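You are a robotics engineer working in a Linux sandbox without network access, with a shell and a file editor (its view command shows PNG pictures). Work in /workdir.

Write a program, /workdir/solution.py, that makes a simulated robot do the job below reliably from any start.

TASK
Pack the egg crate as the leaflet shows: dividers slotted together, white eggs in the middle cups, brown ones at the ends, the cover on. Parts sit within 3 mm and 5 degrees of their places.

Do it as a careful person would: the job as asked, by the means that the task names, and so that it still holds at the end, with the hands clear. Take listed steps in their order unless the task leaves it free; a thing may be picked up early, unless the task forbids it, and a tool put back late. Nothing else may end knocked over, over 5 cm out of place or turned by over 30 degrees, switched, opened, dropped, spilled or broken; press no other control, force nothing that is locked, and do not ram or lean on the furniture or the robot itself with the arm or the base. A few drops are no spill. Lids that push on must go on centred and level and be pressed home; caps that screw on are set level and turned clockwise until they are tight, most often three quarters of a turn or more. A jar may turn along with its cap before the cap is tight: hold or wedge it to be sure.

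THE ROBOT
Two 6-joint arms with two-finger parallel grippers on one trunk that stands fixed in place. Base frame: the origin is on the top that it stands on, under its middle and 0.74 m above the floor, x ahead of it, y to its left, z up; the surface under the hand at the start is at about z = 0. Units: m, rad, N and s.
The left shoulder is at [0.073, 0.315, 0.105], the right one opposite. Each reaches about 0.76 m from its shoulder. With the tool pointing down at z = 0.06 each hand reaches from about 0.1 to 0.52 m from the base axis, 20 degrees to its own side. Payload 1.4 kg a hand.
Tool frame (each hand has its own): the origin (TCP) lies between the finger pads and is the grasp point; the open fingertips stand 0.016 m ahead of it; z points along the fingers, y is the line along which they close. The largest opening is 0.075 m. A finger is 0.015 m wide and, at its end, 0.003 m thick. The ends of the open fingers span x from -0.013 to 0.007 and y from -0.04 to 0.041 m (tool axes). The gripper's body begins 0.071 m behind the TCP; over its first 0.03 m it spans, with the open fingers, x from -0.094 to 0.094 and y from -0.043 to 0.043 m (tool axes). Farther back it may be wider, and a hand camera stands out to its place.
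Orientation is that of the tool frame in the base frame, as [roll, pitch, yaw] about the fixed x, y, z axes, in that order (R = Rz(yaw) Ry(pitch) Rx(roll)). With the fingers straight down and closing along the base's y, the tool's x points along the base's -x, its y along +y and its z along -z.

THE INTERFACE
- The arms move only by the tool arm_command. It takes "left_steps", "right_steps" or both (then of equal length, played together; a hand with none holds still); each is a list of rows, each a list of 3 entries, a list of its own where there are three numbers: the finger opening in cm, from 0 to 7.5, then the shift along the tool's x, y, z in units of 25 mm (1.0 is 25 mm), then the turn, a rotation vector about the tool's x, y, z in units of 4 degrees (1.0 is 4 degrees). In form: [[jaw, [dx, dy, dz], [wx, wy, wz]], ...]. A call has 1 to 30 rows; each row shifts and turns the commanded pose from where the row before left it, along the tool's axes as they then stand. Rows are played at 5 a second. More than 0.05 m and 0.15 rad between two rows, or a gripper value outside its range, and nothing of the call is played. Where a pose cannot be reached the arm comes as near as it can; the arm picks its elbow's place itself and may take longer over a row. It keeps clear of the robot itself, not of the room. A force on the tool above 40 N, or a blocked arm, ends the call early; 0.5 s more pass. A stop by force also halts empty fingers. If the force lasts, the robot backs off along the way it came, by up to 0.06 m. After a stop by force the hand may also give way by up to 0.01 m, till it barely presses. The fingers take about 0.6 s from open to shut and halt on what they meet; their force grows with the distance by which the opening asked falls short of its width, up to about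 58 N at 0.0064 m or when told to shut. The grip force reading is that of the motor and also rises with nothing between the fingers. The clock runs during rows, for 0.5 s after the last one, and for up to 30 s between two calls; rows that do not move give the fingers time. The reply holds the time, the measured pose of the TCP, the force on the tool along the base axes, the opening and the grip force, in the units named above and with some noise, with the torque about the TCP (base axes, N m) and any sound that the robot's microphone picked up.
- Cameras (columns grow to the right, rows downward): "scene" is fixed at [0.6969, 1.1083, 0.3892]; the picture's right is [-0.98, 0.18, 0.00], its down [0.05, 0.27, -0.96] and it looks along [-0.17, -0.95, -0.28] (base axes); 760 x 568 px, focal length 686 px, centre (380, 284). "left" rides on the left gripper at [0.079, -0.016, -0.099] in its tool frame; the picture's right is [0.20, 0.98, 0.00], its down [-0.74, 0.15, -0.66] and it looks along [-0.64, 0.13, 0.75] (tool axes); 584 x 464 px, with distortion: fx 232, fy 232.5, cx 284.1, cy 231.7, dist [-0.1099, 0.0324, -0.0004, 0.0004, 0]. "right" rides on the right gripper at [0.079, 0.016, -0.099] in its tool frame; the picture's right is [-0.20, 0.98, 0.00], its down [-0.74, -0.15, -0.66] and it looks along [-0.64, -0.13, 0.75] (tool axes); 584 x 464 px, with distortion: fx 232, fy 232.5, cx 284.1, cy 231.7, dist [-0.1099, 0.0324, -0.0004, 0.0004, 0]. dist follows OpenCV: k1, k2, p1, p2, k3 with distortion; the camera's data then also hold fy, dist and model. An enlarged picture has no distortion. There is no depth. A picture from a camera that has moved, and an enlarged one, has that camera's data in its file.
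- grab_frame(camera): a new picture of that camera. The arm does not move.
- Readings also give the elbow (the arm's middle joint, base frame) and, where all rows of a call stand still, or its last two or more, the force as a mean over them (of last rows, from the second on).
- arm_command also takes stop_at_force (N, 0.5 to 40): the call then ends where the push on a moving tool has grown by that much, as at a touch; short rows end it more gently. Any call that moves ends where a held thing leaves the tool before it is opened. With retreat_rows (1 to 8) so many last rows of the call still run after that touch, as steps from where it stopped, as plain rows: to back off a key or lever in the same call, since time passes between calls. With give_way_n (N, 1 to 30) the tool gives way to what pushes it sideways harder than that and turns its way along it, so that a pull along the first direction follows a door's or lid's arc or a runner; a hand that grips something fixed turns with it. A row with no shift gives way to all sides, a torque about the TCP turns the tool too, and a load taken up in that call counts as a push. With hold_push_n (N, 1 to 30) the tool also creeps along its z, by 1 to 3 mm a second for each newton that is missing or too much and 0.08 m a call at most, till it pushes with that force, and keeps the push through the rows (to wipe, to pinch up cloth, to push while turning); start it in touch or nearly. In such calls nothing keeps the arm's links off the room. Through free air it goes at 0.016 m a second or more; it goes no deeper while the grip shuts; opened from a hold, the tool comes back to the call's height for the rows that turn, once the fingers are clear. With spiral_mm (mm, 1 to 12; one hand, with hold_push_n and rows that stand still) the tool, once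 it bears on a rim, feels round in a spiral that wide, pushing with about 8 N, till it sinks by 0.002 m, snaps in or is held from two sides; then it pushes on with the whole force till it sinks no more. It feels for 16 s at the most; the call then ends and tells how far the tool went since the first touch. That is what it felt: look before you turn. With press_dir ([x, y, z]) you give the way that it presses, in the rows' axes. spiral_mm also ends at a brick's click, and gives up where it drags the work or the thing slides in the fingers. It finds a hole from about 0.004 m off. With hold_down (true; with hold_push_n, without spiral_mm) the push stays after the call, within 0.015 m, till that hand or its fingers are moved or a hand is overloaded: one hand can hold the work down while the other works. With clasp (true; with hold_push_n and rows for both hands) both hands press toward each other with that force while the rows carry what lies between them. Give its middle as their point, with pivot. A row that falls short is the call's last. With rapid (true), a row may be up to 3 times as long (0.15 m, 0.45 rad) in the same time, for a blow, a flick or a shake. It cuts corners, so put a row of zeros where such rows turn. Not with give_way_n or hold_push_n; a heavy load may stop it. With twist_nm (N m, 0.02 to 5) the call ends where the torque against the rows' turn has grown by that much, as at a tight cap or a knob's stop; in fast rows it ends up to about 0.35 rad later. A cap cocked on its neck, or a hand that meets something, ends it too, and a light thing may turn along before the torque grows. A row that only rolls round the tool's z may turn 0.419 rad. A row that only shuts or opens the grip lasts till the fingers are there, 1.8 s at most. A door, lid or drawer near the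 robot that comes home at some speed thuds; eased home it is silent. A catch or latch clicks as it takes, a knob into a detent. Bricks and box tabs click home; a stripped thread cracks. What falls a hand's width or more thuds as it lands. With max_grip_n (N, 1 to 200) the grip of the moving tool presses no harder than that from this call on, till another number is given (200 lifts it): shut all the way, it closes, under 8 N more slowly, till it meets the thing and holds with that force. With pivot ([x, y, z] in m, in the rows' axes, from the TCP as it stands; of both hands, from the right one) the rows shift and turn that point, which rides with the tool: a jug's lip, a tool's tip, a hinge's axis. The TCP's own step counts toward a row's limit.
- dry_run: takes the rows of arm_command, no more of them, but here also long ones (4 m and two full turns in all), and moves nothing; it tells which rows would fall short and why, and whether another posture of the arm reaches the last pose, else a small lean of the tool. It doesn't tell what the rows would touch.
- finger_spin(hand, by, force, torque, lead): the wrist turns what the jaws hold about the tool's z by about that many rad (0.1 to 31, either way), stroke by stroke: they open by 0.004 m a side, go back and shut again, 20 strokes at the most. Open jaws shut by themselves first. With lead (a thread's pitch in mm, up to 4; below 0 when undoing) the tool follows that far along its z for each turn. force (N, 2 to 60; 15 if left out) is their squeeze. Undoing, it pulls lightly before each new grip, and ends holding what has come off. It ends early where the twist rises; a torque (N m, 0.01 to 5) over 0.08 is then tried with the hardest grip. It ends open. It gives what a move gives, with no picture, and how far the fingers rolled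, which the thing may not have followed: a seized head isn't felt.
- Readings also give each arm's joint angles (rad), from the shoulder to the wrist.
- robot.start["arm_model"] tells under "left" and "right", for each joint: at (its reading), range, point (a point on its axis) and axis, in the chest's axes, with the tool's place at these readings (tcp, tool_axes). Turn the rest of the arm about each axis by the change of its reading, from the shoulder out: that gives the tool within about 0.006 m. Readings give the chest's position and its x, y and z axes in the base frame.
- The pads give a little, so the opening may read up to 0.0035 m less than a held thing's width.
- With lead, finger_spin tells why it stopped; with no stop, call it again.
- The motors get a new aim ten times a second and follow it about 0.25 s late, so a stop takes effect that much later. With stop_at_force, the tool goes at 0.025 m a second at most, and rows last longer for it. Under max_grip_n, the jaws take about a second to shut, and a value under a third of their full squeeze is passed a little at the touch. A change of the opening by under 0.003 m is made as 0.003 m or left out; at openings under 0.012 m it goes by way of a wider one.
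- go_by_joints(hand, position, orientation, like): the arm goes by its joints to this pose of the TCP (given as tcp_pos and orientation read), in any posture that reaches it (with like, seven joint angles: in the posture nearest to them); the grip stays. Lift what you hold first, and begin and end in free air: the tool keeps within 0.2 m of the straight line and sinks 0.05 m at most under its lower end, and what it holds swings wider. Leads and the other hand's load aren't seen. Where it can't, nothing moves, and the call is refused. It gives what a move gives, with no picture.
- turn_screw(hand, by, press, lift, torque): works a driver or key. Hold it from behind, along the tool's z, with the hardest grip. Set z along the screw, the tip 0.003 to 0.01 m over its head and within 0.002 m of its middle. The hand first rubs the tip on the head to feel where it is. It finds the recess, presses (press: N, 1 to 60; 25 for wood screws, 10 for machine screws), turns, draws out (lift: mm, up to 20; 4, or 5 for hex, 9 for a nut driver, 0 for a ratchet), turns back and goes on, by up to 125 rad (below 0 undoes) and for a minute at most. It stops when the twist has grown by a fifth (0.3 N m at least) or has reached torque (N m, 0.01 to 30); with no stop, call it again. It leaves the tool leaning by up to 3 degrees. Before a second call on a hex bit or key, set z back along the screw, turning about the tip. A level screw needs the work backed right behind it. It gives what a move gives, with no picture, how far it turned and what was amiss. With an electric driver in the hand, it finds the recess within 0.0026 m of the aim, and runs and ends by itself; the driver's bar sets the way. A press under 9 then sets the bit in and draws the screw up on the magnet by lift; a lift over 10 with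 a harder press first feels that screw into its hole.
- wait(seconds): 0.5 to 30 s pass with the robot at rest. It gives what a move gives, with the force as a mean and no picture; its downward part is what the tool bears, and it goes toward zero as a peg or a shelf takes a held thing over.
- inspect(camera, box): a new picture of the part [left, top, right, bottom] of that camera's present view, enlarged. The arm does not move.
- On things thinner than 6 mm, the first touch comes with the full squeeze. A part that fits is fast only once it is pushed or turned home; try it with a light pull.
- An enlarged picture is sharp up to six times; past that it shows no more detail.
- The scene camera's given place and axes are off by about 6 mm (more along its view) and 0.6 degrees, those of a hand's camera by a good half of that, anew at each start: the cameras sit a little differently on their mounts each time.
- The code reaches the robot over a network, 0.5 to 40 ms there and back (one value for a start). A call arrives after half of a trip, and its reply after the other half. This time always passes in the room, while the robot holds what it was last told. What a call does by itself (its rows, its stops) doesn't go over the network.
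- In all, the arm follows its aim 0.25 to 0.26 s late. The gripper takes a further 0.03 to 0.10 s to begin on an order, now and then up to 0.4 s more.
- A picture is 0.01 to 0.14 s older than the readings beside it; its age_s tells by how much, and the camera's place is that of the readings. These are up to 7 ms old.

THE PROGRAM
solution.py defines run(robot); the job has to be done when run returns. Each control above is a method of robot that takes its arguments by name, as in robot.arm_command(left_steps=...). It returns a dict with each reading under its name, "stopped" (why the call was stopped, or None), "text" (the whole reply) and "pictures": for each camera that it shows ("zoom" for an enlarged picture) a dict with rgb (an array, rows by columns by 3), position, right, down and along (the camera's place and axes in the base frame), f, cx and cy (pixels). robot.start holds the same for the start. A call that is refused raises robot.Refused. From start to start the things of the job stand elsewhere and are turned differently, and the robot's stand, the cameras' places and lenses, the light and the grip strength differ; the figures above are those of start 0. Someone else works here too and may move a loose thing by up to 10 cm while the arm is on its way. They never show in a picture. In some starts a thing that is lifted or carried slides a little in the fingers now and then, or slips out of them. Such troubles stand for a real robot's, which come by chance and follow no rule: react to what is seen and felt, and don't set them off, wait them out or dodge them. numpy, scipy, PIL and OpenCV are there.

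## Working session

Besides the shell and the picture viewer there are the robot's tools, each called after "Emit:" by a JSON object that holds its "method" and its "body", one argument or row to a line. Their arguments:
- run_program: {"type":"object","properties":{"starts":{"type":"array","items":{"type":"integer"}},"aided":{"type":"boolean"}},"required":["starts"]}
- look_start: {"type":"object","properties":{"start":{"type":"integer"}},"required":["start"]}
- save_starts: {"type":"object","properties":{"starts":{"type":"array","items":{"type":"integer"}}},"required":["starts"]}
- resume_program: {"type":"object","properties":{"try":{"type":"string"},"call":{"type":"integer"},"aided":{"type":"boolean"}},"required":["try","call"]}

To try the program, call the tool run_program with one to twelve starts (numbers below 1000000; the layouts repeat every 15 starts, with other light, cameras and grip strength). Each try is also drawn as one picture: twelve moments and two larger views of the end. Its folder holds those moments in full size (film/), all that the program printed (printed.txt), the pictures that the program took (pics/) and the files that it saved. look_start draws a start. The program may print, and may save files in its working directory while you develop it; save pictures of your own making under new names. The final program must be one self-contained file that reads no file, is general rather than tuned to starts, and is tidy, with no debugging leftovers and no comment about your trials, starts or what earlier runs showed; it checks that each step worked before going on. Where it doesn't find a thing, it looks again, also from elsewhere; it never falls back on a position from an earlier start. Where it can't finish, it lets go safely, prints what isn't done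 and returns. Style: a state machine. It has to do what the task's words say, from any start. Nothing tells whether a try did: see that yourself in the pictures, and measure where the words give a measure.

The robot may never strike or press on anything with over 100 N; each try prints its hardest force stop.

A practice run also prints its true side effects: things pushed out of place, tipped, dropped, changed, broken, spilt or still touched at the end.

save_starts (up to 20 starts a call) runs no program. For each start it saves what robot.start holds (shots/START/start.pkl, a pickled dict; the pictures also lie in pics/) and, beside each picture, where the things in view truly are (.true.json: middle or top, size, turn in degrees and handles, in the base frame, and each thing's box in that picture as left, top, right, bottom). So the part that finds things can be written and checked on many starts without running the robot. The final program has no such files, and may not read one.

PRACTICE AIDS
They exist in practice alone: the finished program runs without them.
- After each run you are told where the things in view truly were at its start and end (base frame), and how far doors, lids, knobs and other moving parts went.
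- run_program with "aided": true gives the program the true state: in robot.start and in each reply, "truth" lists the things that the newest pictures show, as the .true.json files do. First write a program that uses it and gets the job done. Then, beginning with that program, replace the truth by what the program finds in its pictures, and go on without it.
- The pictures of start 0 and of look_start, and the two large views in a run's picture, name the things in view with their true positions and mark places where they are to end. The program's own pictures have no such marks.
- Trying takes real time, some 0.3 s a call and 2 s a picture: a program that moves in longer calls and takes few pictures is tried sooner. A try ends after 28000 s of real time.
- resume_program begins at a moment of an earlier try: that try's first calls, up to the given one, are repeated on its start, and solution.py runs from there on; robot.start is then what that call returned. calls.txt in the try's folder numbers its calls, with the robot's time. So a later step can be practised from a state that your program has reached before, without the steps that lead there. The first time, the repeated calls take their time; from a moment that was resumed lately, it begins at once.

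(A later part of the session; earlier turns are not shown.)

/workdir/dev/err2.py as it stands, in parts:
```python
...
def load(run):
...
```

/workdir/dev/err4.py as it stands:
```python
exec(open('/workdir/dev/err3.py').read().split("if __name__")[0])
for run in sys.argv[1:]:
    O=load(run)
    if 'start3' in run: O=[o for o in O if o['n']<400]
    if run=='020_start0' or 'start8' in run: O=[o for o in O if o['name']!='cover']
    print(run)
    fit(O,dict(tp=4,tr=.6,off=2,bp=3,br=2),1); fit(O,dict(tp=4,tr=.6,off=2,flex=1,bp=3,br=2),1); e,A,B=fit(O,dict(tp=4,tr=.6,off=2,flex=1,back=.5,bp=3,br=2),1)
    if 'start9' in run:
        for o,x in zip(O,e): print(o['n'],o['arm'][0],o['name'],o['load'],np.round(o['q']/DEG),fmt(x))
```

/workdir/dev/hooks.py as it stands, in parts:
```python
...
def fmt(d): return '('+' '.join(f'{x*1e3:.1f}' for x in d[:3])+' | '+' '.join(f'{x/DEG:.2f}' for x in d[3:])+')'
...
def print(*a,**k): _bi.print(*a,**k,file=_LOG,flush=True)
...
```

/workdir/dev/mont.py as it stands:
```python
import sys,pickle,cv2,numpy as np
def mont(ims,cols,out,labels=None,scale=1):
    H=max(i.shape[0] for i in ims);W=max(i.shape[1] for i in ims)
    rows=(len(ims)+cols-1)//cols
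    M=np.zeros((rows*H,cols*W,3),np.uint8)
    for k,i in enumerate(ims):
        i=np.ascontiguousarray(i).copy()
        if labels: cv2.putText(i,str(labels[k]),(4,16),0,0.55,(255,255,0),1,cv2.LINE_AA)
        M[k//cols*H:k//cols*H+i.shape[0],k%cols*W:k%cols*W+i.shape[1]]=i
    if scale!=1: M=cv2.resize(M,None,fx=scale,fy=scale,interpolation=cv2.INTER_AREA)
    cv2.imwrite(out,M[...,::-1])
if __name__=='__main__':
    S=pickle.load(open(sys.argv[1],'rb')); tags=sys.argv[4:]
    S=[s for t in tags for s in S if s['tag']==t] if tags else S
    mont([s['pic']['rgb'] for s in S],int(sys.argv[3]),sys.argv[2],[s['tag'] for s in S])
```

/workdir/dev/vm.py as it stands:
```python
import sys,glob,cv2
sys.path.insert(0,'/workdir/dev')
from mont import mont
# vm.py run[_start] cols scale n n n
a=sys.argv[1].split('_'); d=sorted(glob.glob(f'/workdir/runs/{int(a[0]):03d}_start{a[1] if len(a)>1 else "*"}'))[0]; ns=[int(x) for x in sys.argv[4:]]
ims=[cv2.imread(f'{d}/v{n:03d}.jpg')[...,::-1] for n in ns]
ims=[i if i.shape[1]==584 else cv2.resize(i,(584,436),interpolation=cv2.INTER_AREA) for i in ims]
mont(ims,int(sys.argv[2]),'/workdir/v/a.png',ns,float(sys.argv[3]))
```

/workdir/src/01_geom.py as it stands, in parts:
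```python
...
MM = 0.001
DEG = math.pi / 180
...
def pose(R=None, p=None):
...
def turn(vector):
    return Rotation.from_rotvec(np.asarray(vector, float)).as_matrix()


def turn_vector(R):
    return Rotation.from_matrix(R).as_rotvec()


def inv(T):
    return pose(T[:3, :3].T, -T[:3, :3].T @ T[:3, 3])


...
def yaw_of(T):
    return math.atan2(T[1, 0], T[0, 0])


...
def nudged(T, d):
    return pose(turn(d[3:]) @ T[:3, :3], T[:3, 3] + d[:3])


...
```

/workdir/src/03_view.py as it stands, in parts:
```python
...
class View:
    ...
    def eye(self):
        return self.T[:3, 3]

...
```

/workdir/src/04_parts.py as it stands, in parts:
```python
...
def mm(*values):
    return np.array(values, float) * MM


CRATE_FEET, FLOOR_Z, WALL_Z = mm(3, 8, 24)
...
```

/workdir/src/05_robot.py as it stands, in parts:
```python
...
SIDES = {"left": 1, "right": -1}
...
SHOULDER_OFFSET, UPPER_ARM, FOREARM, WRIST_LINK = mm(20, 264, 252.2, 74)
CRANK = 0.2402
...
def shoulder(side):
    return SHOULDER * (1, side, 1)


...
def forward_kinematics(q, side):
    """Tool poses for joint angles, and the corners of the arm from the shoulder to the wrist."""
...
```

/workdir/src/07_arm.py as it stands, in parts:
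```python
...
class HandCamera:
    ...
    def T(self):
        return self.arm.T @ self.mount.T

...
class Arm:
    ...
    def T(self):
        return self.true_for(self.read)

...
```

```bash
cd /workdir; python3 - <<'EOF'
s=open('dev/err3.py').read(); l=s.split('\n'); l[0]="exec(open('/workdir/dev/err2.py').read().split('if __'+'name__')[0])"; open('dev/err3.py','w').write('\n'.join(l))
EOF
time python3 dev/err4.py 021_start6 020_start0 021_start8 021_start9 021_start3 | cut -c1-260
```

```text
021_start6
{'tp': 4, 'tr': 0.6, 'off': 2, 'bp': 3, 'br': 2} cost 60 n17 median 1.1mm 0.24deg  p90 2.0 0.37
    left off [ 0.5  1.3  0.9  3.7 -0.9  0.8] tool [-5.1 -0.2  1.1]mm [-0.07 -0.17  0.08]deg flex [-0.  0.  0.  0.  0. -0.] back [-0. -0.  0.  0. -0. -0.] base [ 0.2  1.1 -2.3]mm [ 0.3  -1.79  0.5 ]deg
    right off [ 0.5  0.9  0.5  1.8 -0.  -0.1] tool [ 1.5 -0.9 -1.7]mm [-0.17  0.04  0.  ]deg flex [-0.  0. -0. -0. -0.  0.] back [-0.  0. -0.  0. -0.  0.] base [-0.2 -1.1  0.4]mm [ 0.13 -0.48  0.53]deg
{'tp': 4, 'tr': 0.6, 'off': 2, 'flex': 1, 'bp': 3, 'br': 2} cost 47 n17 median 1.0mm 0.22deg  p90 1.7 0.39
    left off [ 0.4  0.4  0.6  3.3 -0.8  0.8] tool [-5.3 -0.5  1.8]mm [-0.01 -0.1   0.08]deg flex [-0.    0.08  0.19  0.6   0.62  0.07] back [-0. -0.  0.  0. -0.  0.] base [ 0.2  1.  -0.5]mm [ 0.44 -1.67  0.4 ]deg
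    right off [0.5 0.2 0.8 1.3 0.6 0.2] tool [ 1.1 -1.2 -1.6]mm [-0.17  0.01  0.04]deg flex [-0.    0.05  0.11  0.55 -0.07  0.01] back [ 0.  0.  0.  0.  0. -0.] base [-0.2 -1.   0.1]mm [-0.14 -1.11  0.45]deg
{'tp': 4, 'tr': 0.6, 'off': 2, 'flex': 1, 'back': 0.5, 'bp': 3, 'br': 2} cost 39 n17 median 0.7mm 0.20deg  p90 1.6 0.40
    left off [ 0.5  0.4  0.6  3.2 -0.7  0.8] tool [-4.8 -0.6  2.4]mm [ 0.05 -0.05  0.09]deg flex [ 0.    0.07  0.18  0.29 -0.56  0.05] back [-0.    0.03  0.04  0.12  0.34  0.25] base [0.2 0.8 0.2]mm [ 0.46 -1.69  0.45]deg
    right off [0.4 0.1 0.7 1.2 0.5 0.1] tool [ 0.9 -0.9 -1.5]mm [-0.15  0.03  0.02]deg flex [-0.    0.05  0.11  0.51 -0.06  0.01] back [ 0.    0.    0.05  0.08 -0.27  0.03] base [-0.2 -0.8  0.1]mm [-0.21 -1.02  0.42]deg
020_start0
{'tp': 4, 'tr': 0.6, 'off': 2, 'bp': 3, 'br': 2} cost 163 n51 median 0.8mm 0.24deg  p90 1.5 0.47
    left off [0.  1.5 0.  1.2 1.  1.3] tool [ 1.4 -0.2 -2.7]mm [0.17 0.35 0.12]deg flex [-0. -0.  0. -0. -0.  0.] back [-0. -0.  0. -0. -0. -0.] base [-0.   0.  -2.7]mm [ 0.01 -1.6   0.  ]deg
{'tp': 4, 'tr': 0.6, 'off': 2, 'flex': 1, 'bp': 3, 'br': 2} cost 140 n51 median 0.7mm 0.21deg  p90 1.4 0.37
    left off [ 0.   0.6 -0.1  1.1  1.   1.2] tool [ 1.6 -0.2 -1.4]mm [0.16 0.45 0.11]deg flex [ 0.    0.06  0.1   0.48  0.19 -0.01] back [-0. -0.  0. -0. -0.  0.] base [-0.   0.  -2.6]mm [ 0.06 -1.54  0.  ]deg
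{'tp': 4, 'tr': 0.6, 'off': 2, 'flex': 1, 'back': 0.5, 'bp': 3, 'br': 2} cost 139 n51 median 0.7mm 0.21deg  p90 1.2 0.37
    left off [ 0.   0.6 -0.1  1.   1.   1.2] tool [ 1.7 -0.1 -1.7]mm [0.16 0.5  0.11]deg flex [-0.    0.06  0.1   0.48  0.67 -0.  ] back [ 0.    0.04 -0.01  0.06 -0.11 -0.02] base [-0.   0.  -2.9]mm [ 0.05 -1.56  0.  ]deg
021_start8
{'tp': 4, 'tr': 0.6, 'off': 2, 'bp': 3, 'br': 2} cost 127 n32 median 0.8mm 0.29deg  p90 1.4 0.54
    left off [-0.   1.1  0.  -1.6 -0.5 -1.9] tool [ 2.8 -2.8 -9.2]mm [-0.58  0.21 -0.13]deg flex [-0. -0. -0. -0. -0. -0.] back [-0.  0.  0. -0. -0. -0.] base [ 0.  -0.  -2.7]mm [ 0.05 -1.09 -0.  ]deg
{'tp': 4, 'tr': 0.6, 'off': 2, 'flex': 1, 'bp': 3, 'br': 2} cost 111 n32 median 0.7mm 0.31deg  p90 1.4 0.60
    left off [-0.   0.8 -0.  -1.8 -0.4 -1.7] tool [ 3.  -3.  -6.8]mm [-0.53  0.19 -0.1 ]deg flex [-0.    0.05  0.07  0.67  0.8  -0.08] back [ 0.  0.  0. -0.  0.  0.] base [ 0.  -0.   0.4]mm [-0.07 -1.05 -0.  ]deg
{'tp': 4, 'tr': 0.6, 'off': 2, 'flex': 1, 'back': 0.5, 'bp': 3, 'br': 2} cost 109 n32 median 0.7mm 0.33deg  p90 1.3 0.61
    left off [-0.   0.7 -0.1 -1.8 -0.4 -1.7] tool [ 3.1 -3.  -6.2]mm [-0.52  0.19 -0.11]deg flex [-0.    0.06  0.08  0.48  0.23 -0.07] back [-0.    0.05 -0.01  0.07  0.1  -0.35] base [ 0.  -0.   0.9]mm [-0.08 -1.05 -0.  ]deg
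021_start9
{'tp': 4, 'tr': 0.6, 'off': 2, 'bp': 3, 'br': 2} cost 77 n31 median 1.9mm 0.41deg  p90 3.8 0.93
    left off [-0.8  0.  -1.5 -2.7 -1.5  0.9] tool [0.  0.4 2.1]mm [ 0.05 -0.48  0.08]deg flex [-0.  0. -0. -0. -0. -0.] back [ 0.  0.  0. -0.  0. -0.] base [-0.4  0.8  1.5]mm [ 0.12 -0.27 -0.76]deg
    right off [-0.9 -0.4  0.3  0.7  0.3 -1. ] tool [-3.5 -2.  -0.7]mm [-0.16  0.36 -0.06]deg flex [-0. -0.  0. -0.  0. -0.] back [-0.  0.  0. -0.  0. -0.] base [ 0.4 -0.8 -4.3]mm [-0.03 -0.68 -0.95]deg
{'tp': 4, 'tr': 0.6, 'off': 2, 'flex': 1, 'bp': 3, 'br': 2} cost 69 n31 median 1.6mm 0.43deg  p90 3.7 0.94
    left off [-0.8  0.2 -2.3 -2.4 -1.4  0.9] tool [0.3 0.3 0.8]mm [ 0.09 -0.5   0.08]deg flex [-0.    0.13  0.06 -0.16 -0.13 -0.01] back [ 0. -0.  0. -0. -0. -0.] base [-0.4  0.8 -0.8]mm [ 0.09 -0.31 -0.76]deg
    right off [-1.  -0.7  0.4 -0.2  0.3 -1. ] tool [-3.  -2.   0.2]mm [-0.15  0.27 -0.06]deg flex [-0.    0.06  0.18  0.54  0.02 -0.  ] back [ 0.  0. -0.  0.  0.  0.] base [ 0.4 -0.8 -1.2]mm [ 0.03 -0.73 -0.95]deg
{'tp': 4, 'tr': 0.6, 'off': 2, 'flex': 1, 'back': 0.5, 'bp': 3, 'br': 2} cost 66 n31 median 1.7mm 0.44deg  p90 3.6 1.00
    left off [-0.7  0.1 -1.5 -2.4 -1.4  0.9] tool [-0.3  0.2  1.2]mm [ 0.11 -0.39  0.08]deg flex [-0.    0.07 -0.08 -0.34 -0.09 -0.01] back [ 0.    0.   -0.1   0.08 -0.46 -0.04] base [-0.4  0.6 -0.7]mm [ 0.1  -0.33 -0.74]deg
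    right off [-0.9 -0.8  0.8 -0.2  0.3 -1. ] tool [-3.4 -2.1  0.5]mm [-0.16  0.31 -0.05]deg flex [ 0.    0.02  0.1   0.45  0.02 -0.  ] back [ 0.   -0.05  0.05  0.08  0.09 -0.01] base [ 0.4 -0.6 -1. ]mm [ 0.03 -0.73 -0.94]deg
6 l leaflet None [-15. -26.  91.  81.  -0.   0.] [-0.9 -0.8  2.2]mm [-0.49  0.98  0.11]deg
11 l crate None [-65. -26.  91.  82.  -0.   0.] [ 0.6 -0.9  0.3]mm [-0.13 -0.11  0.12]deg
11 l cover None [-65. -26.  91.  82.  -0.   0.] [-1.2 -0.4 -1.2]mm [-0.12  0.36 -0.36]deg
11 l leaflet None [-65. -26.  91.  82.  -0.   0.] [1.6 0.6 3.2]mm [-0.05  0.12  0.12]deg
14 r board None [ 60. -26.  91.  81.   0.   0.] [-0.1  1.  -2. ]mm [ 0.28 -0.    0.15]deg
14 r crate None [ 60. -26.  91.  81.   0.   0.] [ 0.8 -0.4 -0.8]mm [ 0.48  0.11 -0.17]deg
14 r cover None [ 60. -26.  91.  81.   0.   0.] [ 1.6 -3.3  0.3]mm [0.2  0.36 0.62]deg
16 l crate None [ 35. -26.  91.  81.   0.  -1.] [-1.2 -0.2  0.7]mm [-0.04  0.05 -0.09]deg
16 l cover None [ 35. -26.  91.  81.   0.  -1.] [ 0.5  0.4 -0.6]mm [ 0.19  0.26 -0.09]deg
17 r crate None [  5. -26.  91.  81.  -0.   0.] [ 1.7 -0.5  2.7]mm [-0.4  -0.02  0.36]deg
17 r cover None [  5. -26.  91.  81.  -0.   0.] [-0.3  2.4 -0.6]mm [-0.84 -0.76 -0.46]deg
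17 r leaflet None [  5. -26.  91.  81.  -0.   0.] [ 0.2 -0.8  0.5]mm [0.2  0.11 0.2 ]deg
18 r board None [110. -26.  91.  81.  -0.   0.] [ 0.7  1.5 -1.8]mm [ 0.43 -0.15 -0.09]deg
18 r crate None [110. -26.  91.  81.  -0.   0.] [-1.1 -0.1  0.8]mm [-0.24 -0.03 -0.19]deg
22 l board None [-110.  -26.   91.   81.   -0.    0.] [-1.4  1.7 -1.2]mm [-0.41 -0.07  0.17]deg
24 l rack None [  7. -26.  69.  81.   0.  -0.] [-0.1 -1.3  1.4]mm [ 0.59 -0.34 -0.62]deg
24 l crate None [  7. -26.  69.  81.   0.  -0.] [-0.6 -1.6  1.3]mm [-0.26 -0.13 -0.14]deg
24 l cover None [  7. -26.  69.  81.   0.  -0.] [ 0.2 -0.2  1.3]mm [-0.07  1.04  0.29]deg
25 l crate None [-42. -26.  69.  81.  -1.   1.] [ 0.8 -0.7  0.6]mm [-0.15 -0.16  0.03]deg
25 l cover None [-42. -26.  69.  81.  -1.   1.] [-0.6  0.4  0.1]mm [0.12 0.15 0.08]deg
25 l leaflet None [-42. -26.  69.  81.  -1.   1.] [ 0.8 -1.5  2.2]mm [0.02 0.06 0.2 ]deg
26 r crate None [ 82. -26.  69.  81.  -0.   0.] [-0.2 -0.   0.1]mm [-0.17 -0.15 -0.26]deg
26 r leaflet None [ 82. -26.  69.  81.  -0.   0.] [-0.2 -0.1  0.6]mm [-0.05  0.27  0.02]deg
29 r crate None [ 27. -26.  69.  81.  -0.  -0.] [ 0.4 -0.6  1.4]mm [-0.33 -0.13  0.18]deg
29 r cover None [ 27. -26.  69.  81.  -0.  -0.] [ 0.2  1.1 -1.4]mm [-0.05 -0.47 -0.34]deg
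29 r leaflet None [ 27. -26.  69.  81.  -0.  -0.] [ 0.1 -0.2 -1.3]mm [ 0.38 -0.04  0.21]deg
34 l board None [-35. -26. 110.  81.   0.   0.] [ 2.3 -0.8 -3.3]mm [ 0.47 -0.07  0.03]deg
36 l board None [-84. -26. 110.  82.   0.   0.] [-1.1  0.2 -4.1]mm [ 0.39  0.48 -0.09]deg
36 l crate None [-84. -26. 110.  82.   0.   0.] [-0.6  0.1  0. ]mm [-0.13 -0.11  0.06]deg
38 r board None [ 40. -26. 110.  81.  -0.   0.] [-0.   1.3 -1.4]mm [-0.99  0.07  0.15]deg
40 l crate None [ 15. -26. 111.  81.   0.  -0.] [ 0.6 -0.3  0.4]mm [ 0.36  0.19 -0.36]deg
021_start3
{'tp': 4, 'tr': 0.6, 'off': 2, 'bp': 3, 'br': 2} cost 338 n102 median 1.8mm 0.44deg  p90 4.8 1.05
    left off [-0.2  1.  -0.  -1.4 -0.3 -0.3] tool [-2.  -2.1  1.4]mm [-0.01 -0.02  0.01]deg flex [-0.  0.  0. -0. -0.  0.] back [ 0. -0.  0.  0.  0.  0.] base [-0.  -1.7 -2.7]mm [ 0.09 -1.39 -0.15]deg
    right off [ 0.1 -0.   0.1  0.5 -1.8  0.6] tool [-0.4 -1.5 -0.7]mm [ 0.16 -0.29  0.08]deg flex [ 0. -0.  0. -0.  0.  0.] back [-0. -0.  0.  0. -0.  0.] base [ 0.   1.7 -3.5]mm [ 0.19 -1.09  0.09]deg
{'tp': 4, 'tr': 0.6, 'off': 2, 'flex': 1, 'bp': 3, 'br': 2} cost 296 n102 median 1.8mm 0.42deg  p90 5.0 0.94
    left off [-0.1  0.1  0.7 -2.1  0.  -0.4] tool [-3.1 -2.8  0.1]mm [0.29 0.22 0.02]deg flex [-0.    0.08  0.09  0.18  1.34 -0.08] back [ 0.  0.  0. -0.  0.  0.] base [-0.  -2.3 -0.9]mm [ 0.15 -1.32 -0.15]deg
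    right off [ 0.1 -0.9  0.6 -0.3 -1.7  0.5] tool [ 0.1 -2.1  0.8]mm [ 0.12 -0.36  0.08]deg flex [-0.    0.35  0.08  0.54  0.1  -0.03] back [ 0.  0. -0.  0. -0. -0.] base [0.  2.3 0.6]mm [ 0.1  -1.1   0.07]deg
{'tp': 4, 'tr': 0.6, 'off': 2, 'flex': 1, 'back': 0.5, 'bp': 3, 'br': 2} cost 287 n102 median 1.8mm 0.42deg  p90 5.1 0.94
    left off [-0.1  0.2  0.5 -1.7  0.2 -0.4] tool [-3.5 -3.3  1.2]mm [0.46 0.   0.02]deg flex [ 0.    0.07  0.04  0.13  0.67 -0.06] back [-0.    0.02  0.03  0.02  0.55 -0.3 ] base [-0.  -2.3 -0.8]mm [ 0.19 -1.32 -0.15]deg
    right off [ 0.1 -0.8  0.  -0.3 -1.7  0.5] tool [ 0.5 -1.9  0.7]mm [ 0.11 -0.4   0.08]deg flex [-0.    0.38  0.21  0.71  0.05 -0.02] back [ 0.   -0.05  0.   -0.07  0.23 -0.12] base [0.  2.3 0.6]mm [ 0.1  -1.11  0.05]deg
real	0m27.969s
user	0m39.419s
sys	0m0.052s
```

```bash
cd /workdir; grep -n -m1 "== choose" runs/021_start3/log.txt; awk '/== choose/{f=1} f' runs/021_start3/log.txt | head -90 | cut -c1-130; echo; for r in 020_start0 021_start8; do grep -E "see .* (long|short)" runs/$r/log.txt | awk '{printf "%s%s:%s ", $4, ($5=="wide:"?"W":""), ($5=="wide:"?$6:$5)}' | sed 's/::/:/g; s/s0//g'; echo; done
```

```text
62:== choose call 16 cpu 12
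== choose call 16 cpu 12
   PLAN left long at [592.   437.34   6.21] BY_EDGE cost 2.60 tilt 25 -> long [470.81 166.51  10.61]
== take call 16 cpu 12
   see v14 left left: s0.90 n165 (0.0 -0.2 0.3 | 0.07 0.03 0.29)
   see v14 left rack: s0.81 n155 (-7.8 5.1 0.7 | 0.29 1.79 0.53)
   see v14 left long: s0.57 n236 (-0.6 -0.1 0.3 | 0.55 0.66 0.27)
   see v15 left rack: s0.69 n98 (0.1 -1.0 -1.0 | 0.67 0.20 -0.04)
   see v15 left long: s0.60 n234 (0.2 -0.6 0.3 | 0.20 -0.01 -0.24)
      grip (0, 200) -> 3.1 58.3
    long TRUE d[ 5.74  2.47 -0.31] tilt 0 (est 0.4)
== put call 25 cpu 13
   see v16 left crate: s0.95 n531 (-4.6 6.4 0.9 | 1.20 0.91 -0.10)
   see v16 left long: s0.45 n66 (0.4 2.1 -2.2 | -1.78 0.85 0.21)
   see v16 left long wide: s0.44 n71 (-2.0 -1.1 -2.2 | -3.51 2.86 1.26)
   see v17 left crate: s0.95 n544 (1.3 1.4 0.2 | -0.01 -0.05 0.15)
   see v17 left long: s0.35 n52 (-0.3 0.4 -1.1 | -0.42 0.42 0.18)
   see v17 left long wide: s0.47 n80 (-2.4 -4.5 -1.1 | -3.17 1.92 0.99)
   JUMP long
      steer z 33.2 miss (1.6 2.0 -11.3 | 1.49 -0.84 -0.39) drop 4.0 Fz 0.8
      steer z 31.6 miss (1.0 1.8 -10.5 | 0.99 -0.59 -0.14) drop 5.0 Fz 0.8
      steer z 30.4 miss (0.6 1.3 -9.9 | 0.45 -0.39 -0.17) drop 6.3 Fz 1.7
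      steer z 30.6 miss (0.2 1.5 -10.0 | 0.47 -0.05 0.01) drop 8.5 Fz 3.3
      steer z 30.9 miss (0.1 1.4 -10.2 | 0.34 0.03 0.07) drop 10.8 Fz 4.7
      steer z 30.7 miss (0.1 1.1 -10.0 | 0.39 0.23 0.02) drop 10.8 Fz 4.7
      steer z 21.2 miss (0.5 -0.8 -5.3 | -0.34 -0.27 0.00) drop 10.8 Fz 0.4
      steer z 16.5 miss (-0.0 -0.6 -3.0 | -0.25 -0.05 0.03) drop 13.8 Fz 4.2
      steer z 16.0 miss (0.0 -0.5 -2.7 | -0.13 0.23 -0.00) drop 15.3 Fz 6.6
      steer z 15.9 miss (-0.0 -0.3 -2.7 | -0.13 0.23 -0.05) drop -2.1 Fz 6.4
      steer z 20.5 miss (-0.3 -0.4 -4.9 | -0.31 -0.05 0.05) drop 12.3 Fz 0.3
      steer z 16.4 miss (-0.2 -0.6 -2.9 | -0.23 -0.00 -0.02) drop 15.3 Fz 4.7
      steer z 16.2 miss (-0.1 -1.2 -2.8 | -0.18 0.11 0.08) drop -1.5 Fz 7.4
      steer z 21.1 miss (-0.1 -0.2 -5.3 | -0.01 -0.15 -0.07) drop 12.3 Fz 1.1
      steer z 16.4 miss (-0.3 -0.1 -2.9 | -0.03 0.10 -0.04) drop 15.3 Fz 4.6
   see v18 left crate: s0.97 n505 (-0.1 0.2 0.1 | 0.01 0.06 0.04)
   see v18 left long: s0.45 n77 (-0.7 0.0 -0.0 | 0.03 0.39 0.45)
   see v18 left long wide: s0.46 n83 (-0.9 1.2 -5.4 | -2.01 0.62 0.64)
      steer z 32.3 miss (0.1 -0.1 -10.8 | 0.05 -0.21 -0.05) drop 4.0 Fz -0.4
      steer z 17.0 miss (-0.1 0.2 -3.2 | 0.03 0.03 -0.02) drop 7.0 Fz 0.3
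      steer z 15.5 miss (0.0 0.4 -2.4 | 0.15 0.47 0.03) drop 8.3 Fz 10.8
      steer z 15.4 miss (-0.2 0.0 -2.4 | 0.15 0.47 -0.00) drop 9.7 Fz 8.5
      steer z 15.5 miss (-0.2 0.2 -2.4 | 0.13 0.42 0.06) drop 11.3 Fz 9.4
      steer z 15.5 miss (-0.3 -0.0 -2.4 | 0.04 0.35 0.00) drop 12.8 Fz 8.8
      steer z 15.3 miss (-0.3 -0.0 -2.3 | -0.03 0.17 0.00) drop 14.1 Fz 10.3
Setback: the left arm stopped: stopped in row 1 (left hand): the force on the tool passed its limit at 40 N (the readings are from
== recover call 57 cpu 15
== search call 58 cpu 15
   see v19 left left: s0.84 n116 (0.1 -0.2 0.1 | 0.00 -0.11 0.38)
   see v19 left rack: s0.65 n17 (1.2 1.3 2.3 | 0.14 -0.21 -0.07)
   see v19 left board: s0.00 n0 (0.0 0.0 -0.0 | 0.01 -0.00 -0.00)
   see v19 left crate: s0.94 n550 (-0.6 -0.9 0.1 | -0.10 -0.03 -0.07)
   see v19 left cover: s0.60 n282 (0.6 0.7 0.6 | 0.27 0.06 0.22)
   see v19 left cover wide: s0.63 n297 (0.2 -0.2 0.8 | 0.22 0.24 1.21)
   see v19 left leaflet: s0.52 n13 (-0.1 -1.1 -0.5 | 0.01 0.05 -0.21)
   see v19 left leaflet wide: s0.64 n16 (-4.2 -0.2 0.1 | 0.00 -0.02 -1.22)
   see v20 scene rack: s0.77 n192 (-0.3 -0.6 -0.2 | -0.01 -0.11 0.09)
   see v20 scene board: s0.64 n147 (-0.4 0.3 0.7 | -0.20 0.17 0.05)
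   see v20 scene crate: s0.72 n607 (0.4 0.5 0.3 | -0.11 0.07 -0.04)
   see v20 scene cover: s0.68 n535 (0.0 1.3 0.6 | 0.04 -0.11 0.13)
   see v20 scene leaflet: s0.95 n178 (-0.4 -0.5 -0.0 | 0.06 0.01 0.11)
   see v21 left left: s0.84 n116 (-0.1 -0.0 -0.2 | -0.03 0.06 0.17)
   see v21 left rack: s0.73 n169 (-6.4 -4.2 -6.7 | -1.18 0.36 -0.81)
   see v21 left board: s0.69 n71 (2.4 -0.2 0.4 | -0.87 -0.95 0.09)
   see v21 left crate: s0.68 n505 (-0.3 -1.2 -1.4 | 0.38 0.13 0.05)
   see v21 left crate wide: s0.69 n513 (-0.4 -1.2 -1.4 | 0.36 0.19 0.01)
   see v21 left cover: s0.76 n213 (-0.3 1.1 -0.1 | -0.25 0.14 -0.46)
   see v21 left leaflet: s0.92 n162 (2.1 -0.4 -1.0 | 0.09 -0.14 0.23)
   see v22 left left: s0.90 n124 (-0.1 0.1 0.1 | 0.02 0.04 0.16)
   see v22 left rack: s0.00 n0 (0.1 0.4 0.3 | 0.06 -0.02 -0.02)
   see v22 left board: s0.75 n211 (-1.0 0.8 3.5 | -0.49 0.76 -0.26)
   see v22 left crate: s0.68 n547 (1.3 -1.6 -3.7 | -0.01 0.61 -0.39)
   see v22 left crate wide: s0.69 n553 (1.4 -1.6 -3.7 | -0.04 0.60 -0.44)
   see v22 left cover: s0.91 n63 (0.8 -1.9 -1.7 | -0.08 0.14 -0.14)
   see v22 left leaflet: s0.90 n171 (0.4 -0.8 -0.7 | 0.03 0.21 -0.16)
   see v23 right right: s0.81 n112 (-0.7 -0.0 1.6 | -0.23 0.18 0.37)
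   see v23 right rack: s0.53 n82 (-14.3 14.9 -8.9 | 2.08 4.39 0.84)
   see v23 right board: s0.77 n222 (-2.5 -3.6 1.2 | -0.01 0.45 -0.33)
   see v23 right crate: s0.57 n498 (-0.8 -0.3 1.4 | -0.77 -0.45 0.03)
   see v23 right crate wide: s0.59 n510 (-5.8 -6.5 5.5 | -1.24 -0.66 -0.44)
   see v23 right cover: s0.80 n179 (1.8 -3.4 0.4 | -0.04 -0.10 -0.35)
   see v23 right leaflet: s0.83 n87 (1.2 2.7 -1.0 | -0.11 -0.28 -0.08)
   see v24 left left: s0.99 n136 (-0.2 -0.1 0.0 | -0.02 -0.13 0.28)
   see v24 left rack: s0.71 n170 (-2.3 -3.0 -5.7 | -0.82 0.30 -0.62)
   see v24 left board: s0.00 n0 (0.1 0.0 -0.1 | 0.02 0.00 -0.00)
   see v24 left crate: s0.68 n221 (0.7 -0.4 0.0 | 0.18 0.04 0.34)
   see v24 left crate wide: s0.69 n222 (0.9 -0.5 -0.1 | 0.24 0.01 0.40)
   see v24 left cover: s0.53 n380 (-0.3 1.2 -2.1 | 0.48 0.46 0.32)
   see v24 left cover wide: s0.51 n377 (-5.7 2.9 -0.2 | -0.50 0.15 -0.76)
   see v24 left leaflet: s0.00 n0 (0.2 -0.3 -0.3 | 0.01 -0.03 0.03)
   see v25 right right: s0.86 n119 (0.2 -0.0 -0.9 | -0.16 0.51 -0.17)
   see v25 right rack: s0.00 n0 (0.2 0.4 0.6 | 0.06 -0.01 -0.03)

long:.71 long:.72 long:.62 long:.51 longW:.52 long:.59 short:.69 short:.60 short:.66 short:.48 shortW:.49 short:.52 shortW:.58 short:.65 short:.67 short:.71 short:.58 shortW:.64 short:.50 shortW:.58 long:.77 short:.72 short:.80 long:.62 short:.66 short:.61 
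long:.69 long:.64 long:.58 long:.55 longW:.53 long:.71 long:.68 long:.55 longW:.55 long:.57 long:.60 longW:.62 long:.56 longW:.58 long:.47 longW:.62 long:.45 longW:.65 long:.38 longW:.49 long:.62 short:.59 short:.66 short:.57 short:.65 short:.58 short:.60 short:.58 short:.61 short:.60 short:.67 short:.62 short:.69 short:.56 short:.56 short:.54 shortW:.54 short:.65 short:.61 short:.63 short:.68 short:.67 short:.67 short:.63 short:.59 short:.57 short:.56 short:.51 shortW:.52 short:.65 short:.69 short:.43 shortW:.51 short:.40 shortW:.40 short:.55 shortW:.69 short:.59 short:.64 short:.47 shortW:.48 short:.50 shortW:.48 short:.69 short:.72 short:.57 short:.68 short:.54 shortW:.53 short:.58 short:.60 short:.56 short:.45 shortW:.51 short:.51 shortW:.66 short:.50 shortW:.51 short:.47 shortW:.63 short:.59 shortW:.60 
```

```bash
cd /workdir; python3 dev/vm.py 21_3 2 1 15 17 18 19; grep -i -E "divider|crate" runs/021_start3/printed.txt | head; sed -n 20,58p runs/021_start3/calls.txt | cut -c1-150 | tail -8
```

```text
51 69.0 s arm_command
52 70.2 s arm_command
53 71.3 s arm_command
54 72.4 s arm_command
55 73.6 s arm_command
56 74.7 s arm_command
57 75.7 s arm_command
58 77.8 s arm_command
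```

View /workdir/v/a.png

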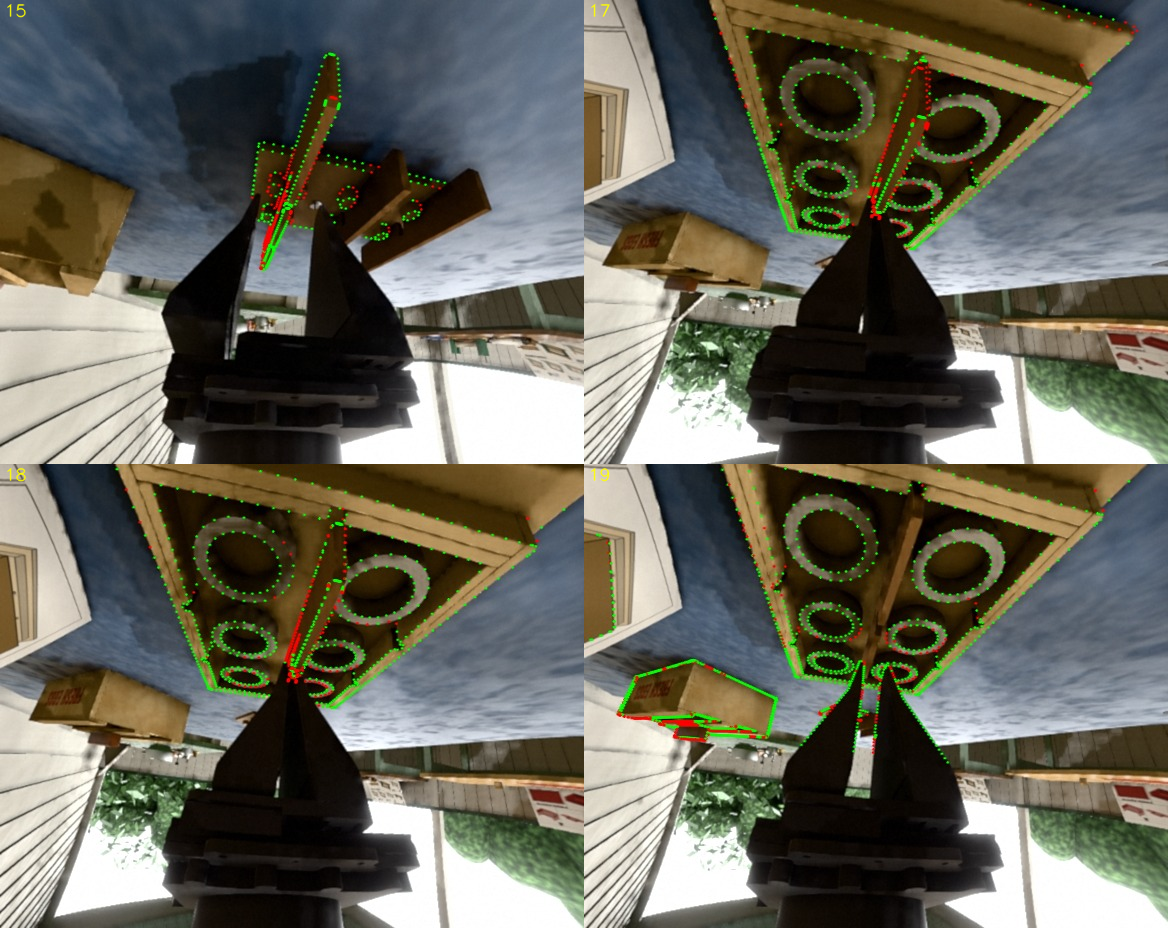

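```bash
cd /workdir; cp -r src bak/src_021; cat > dev/err5.py <<'EOF'
src=open('/workdir/dev/err2.py').read().split('if __'+'name__')[0]; exec(src)
def levers(q):
    slopes=np.cumsum(q[...,1:4],-1)+(0,0,CRANK)
    return np.cumsum((np.sin(slopes)*(UPPER_ARM,FOREARM,0.13))[...,::-1],-1)[...,::-1]
RUNS=[]
for run in sys.argv[1:]:
    O=load(run)
    if run=='021_start3': O=[o for o in O if o['n']<150]
    if run=='020_start0' or 'start8' in run: O=[o for o in O if o['name']!='cover']
    RUNS.append(O)
# params: global sag(3)+tilt mean+offset means(6); per arm: off6, mount6, base6; per thing 3
idx={}; n=10; sig=[3*DEG,3*DEG,10*DEG,2*DEG]+[1*DEG]*6
for r,O in enumerate(RUNS):
    for a in sorted({o['arm'] for o in O}): idx[r,a]=n; n+=18; sig+=list(np.array([.7,.7,.9,2,1.3,1.3])*DEG)+list(mm(3.5,2.5,3.5))+[.35*DEG]*3+[1.5*MM]*3+[.3*DEG,.5*DEG,.05*DEG]
    for t in sorted({o['name'] for o in O}): idx[r,t]=n; n+=3; sig+=[.05,.05,.2]
sig=np.array(sig); G=[]
for r,O in enumerate(RUNS):
    for a in sorted({o['arm'] for o in O}):
        for t in sorted({o['name'] for o in O}):
            K=[o for o in O if o['arm']==a and o['name']==t]; o=[o for o in O if o['name']==t][0]; B=o['read']@o['given']@o['rel']
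            if K: G.append((r,a,t,np.array([o['q'] for o in K]),np.array([o['F0']@o['given'] for o in K]),np.array([o['rel'] for o in K]),np.array([o['W'] for o in K]),np.array([B[0,3],B[1,3],yaw_of(B)])))
def errs(x):
    p=x*sig; out=[]
    for r,a,t,Q,FG,REL,W,b in G:
        u=p[idx[r,a]:][:18]; dq=np.tile(u[:6]+p[4:10],(len(Q),1)); dq[:,1:4]+=levers(Q)*p[:3]
        S=pose(p=shoulder(SIDES[a])); C=FG.copy(); C[:,:3,3]+=u[6:9]; C[:,:3,:3]=turn(u[9:12])@C[:,:3,:3]
        cam=S@nudged(np.eye(4),u[12:]+(0,0,0,0,p[3],0))@inv(S)@forward_kinematics(Q+dq,SIDES[a])[0]@C; B=cam@REL
        v=b+p[idx[r,t]:][:3]; yaw=np.arctan2(B[:,1,0],B[:,0,0]); yaw=v[2]+np.round((yaw-v[2])/math.pi)*math.pi
        d=B[:,:3,3]-(v[0],v[1],CRATE_FEET*(t=='crate')); w=turn_vector(B[:,:3,:3]@turn(np.outer(-yaw,Z)))
        e=np.c_[np.einsum('ni,nij->nj',d,cam[:,:3,:3]),np.einsum('ni,nij->nj',w,cam[:,:3,:3])]; out.append((e,np.einsum('nij,nj->ni',W,e)))
    return np.vstack([o[0] for o in out]),np.vstack([o[1] for o in out])
def res(x):
    r=errs(x)[1]; return np.r_[(r/np.sqrt(1+(r**2).sum(1,keepdims=True)/60)).ravel(),x]
o=least_squares(res,np.zeros(n),max_nfev=12); p=o.x*sig; e=errs(o.x)[0]; sd=np.sqrt(np.diag(np.linalg.inv(o.jac.T@o.jac)))*sig
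print('cost',2*o.cost,len(e),'sag',p[:3]/DEG,sd[:3]/DEG,'tilt',p[3]/DEG,'mean off',p[4:10]/DEG,sd[4:10]/DEG)
for k,i in idx.items():
    if k[1] in SIDES: print(sys.argv[1+k[0]],k[1],np.round(p[i:i+6]/DEG,1),fmt(p[i+6:i+12]),fmt(p[i+12:i+18]))
print(np.quantile(np.linalg.norm(e[:,:3],axis=1),[.5,.9])*1e3,np.quantile(np.linalg.norm(e[:,3:],axis=1),[.5,.9])/DEG)
EOF
time python3 dev/err5.py 021_start6 020_start0 021_start8 021_start9 021_start3
```

```text
cost 631.6031684964674 203 sag [1.504 2.014 2.254] [0.207 0.611 0.516] tilt -1.0977948669486333 mean off [-0.377 -0.011  0.09  -0.108 -0.259  0.03 ] [0.307 0.273 0.389 0.592 0.425 0.43 ]
021_start6 left [ 0.7  0.5  0.7  3.5 -0.5  0.8] [-5.1 -0.4  1.4]mm [-0.03 -0.07  0.08]deg [ 0.7  0.3 -1.2]mm [ 0.36 -0.55  0.  ]deg
021_start6 right [ 0.8 -0.   0.5  1.9  1.   0.1] [ 3.   0.4 -2. ]mm [-0.07 -0.05 -0.  ]deg [-0.7 -0.3 -0.2]mm [-0.01 -0.09  0.  ]deg
020_start0 left [ 0.   0.4 -0.2  1.2  1.3  1.2] [ 0.7  0.2 -2.3]mm [0.16 0.47 0.08]deg [ 0.  -0.  -2.5]mm [ 0.07 -0.41  0.  ]deg
021_start8 left [-0.   0.6 -0.3 -1.7 -0.1 -1.9] [ 2.4 -3.8 -8.3]mm [-0.54  0.2   0.01]deg [-0.   0.  -1.2]mm [-0.09  0.1  -0.  ]deg
021_start9 left [-0.9 -0.4 -1.  -3.8 -1.2  0.9] [1.1 0.3 0.1]mm [ 0.07 -0.26  0.05]deg [-1.2  0.8  2.1]mm [ 0.01  0.69 -0.  ]deg
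021_start9 right [-1.2 -0.5  0.   0.5  0.6 -1.1] [-3.3 -2.5 -0.5]mm [-0.1   0.08  0.02]deg [ 1.1 -0.6 -1.7]mm [-0.08  0.37 -0.01]deg
021_start3 left [-0.   0.2  0.4 -2.   0.1 -0.4] [-2.8 -1.9  0.8]mm [0.1  0.17 0.06]deg [ 0.1 -1.7 -0.2]mm [ 0.09 -0.24 -0.  ]deg
021_start3 right [ 0.5 -0.6  0.1 -0.  -1.5  0.4] [ 0.1 -0.9  0.1]mm [ 0.09 -0.06  0.07]deg [-0.2  1.8 -0.8]mm [0.1  0.07 0.  ]deg
[1.034 3.361] [0.312 0.847]
real	0m18.974s
user	0m20.418s
sys	0m0.064s
```

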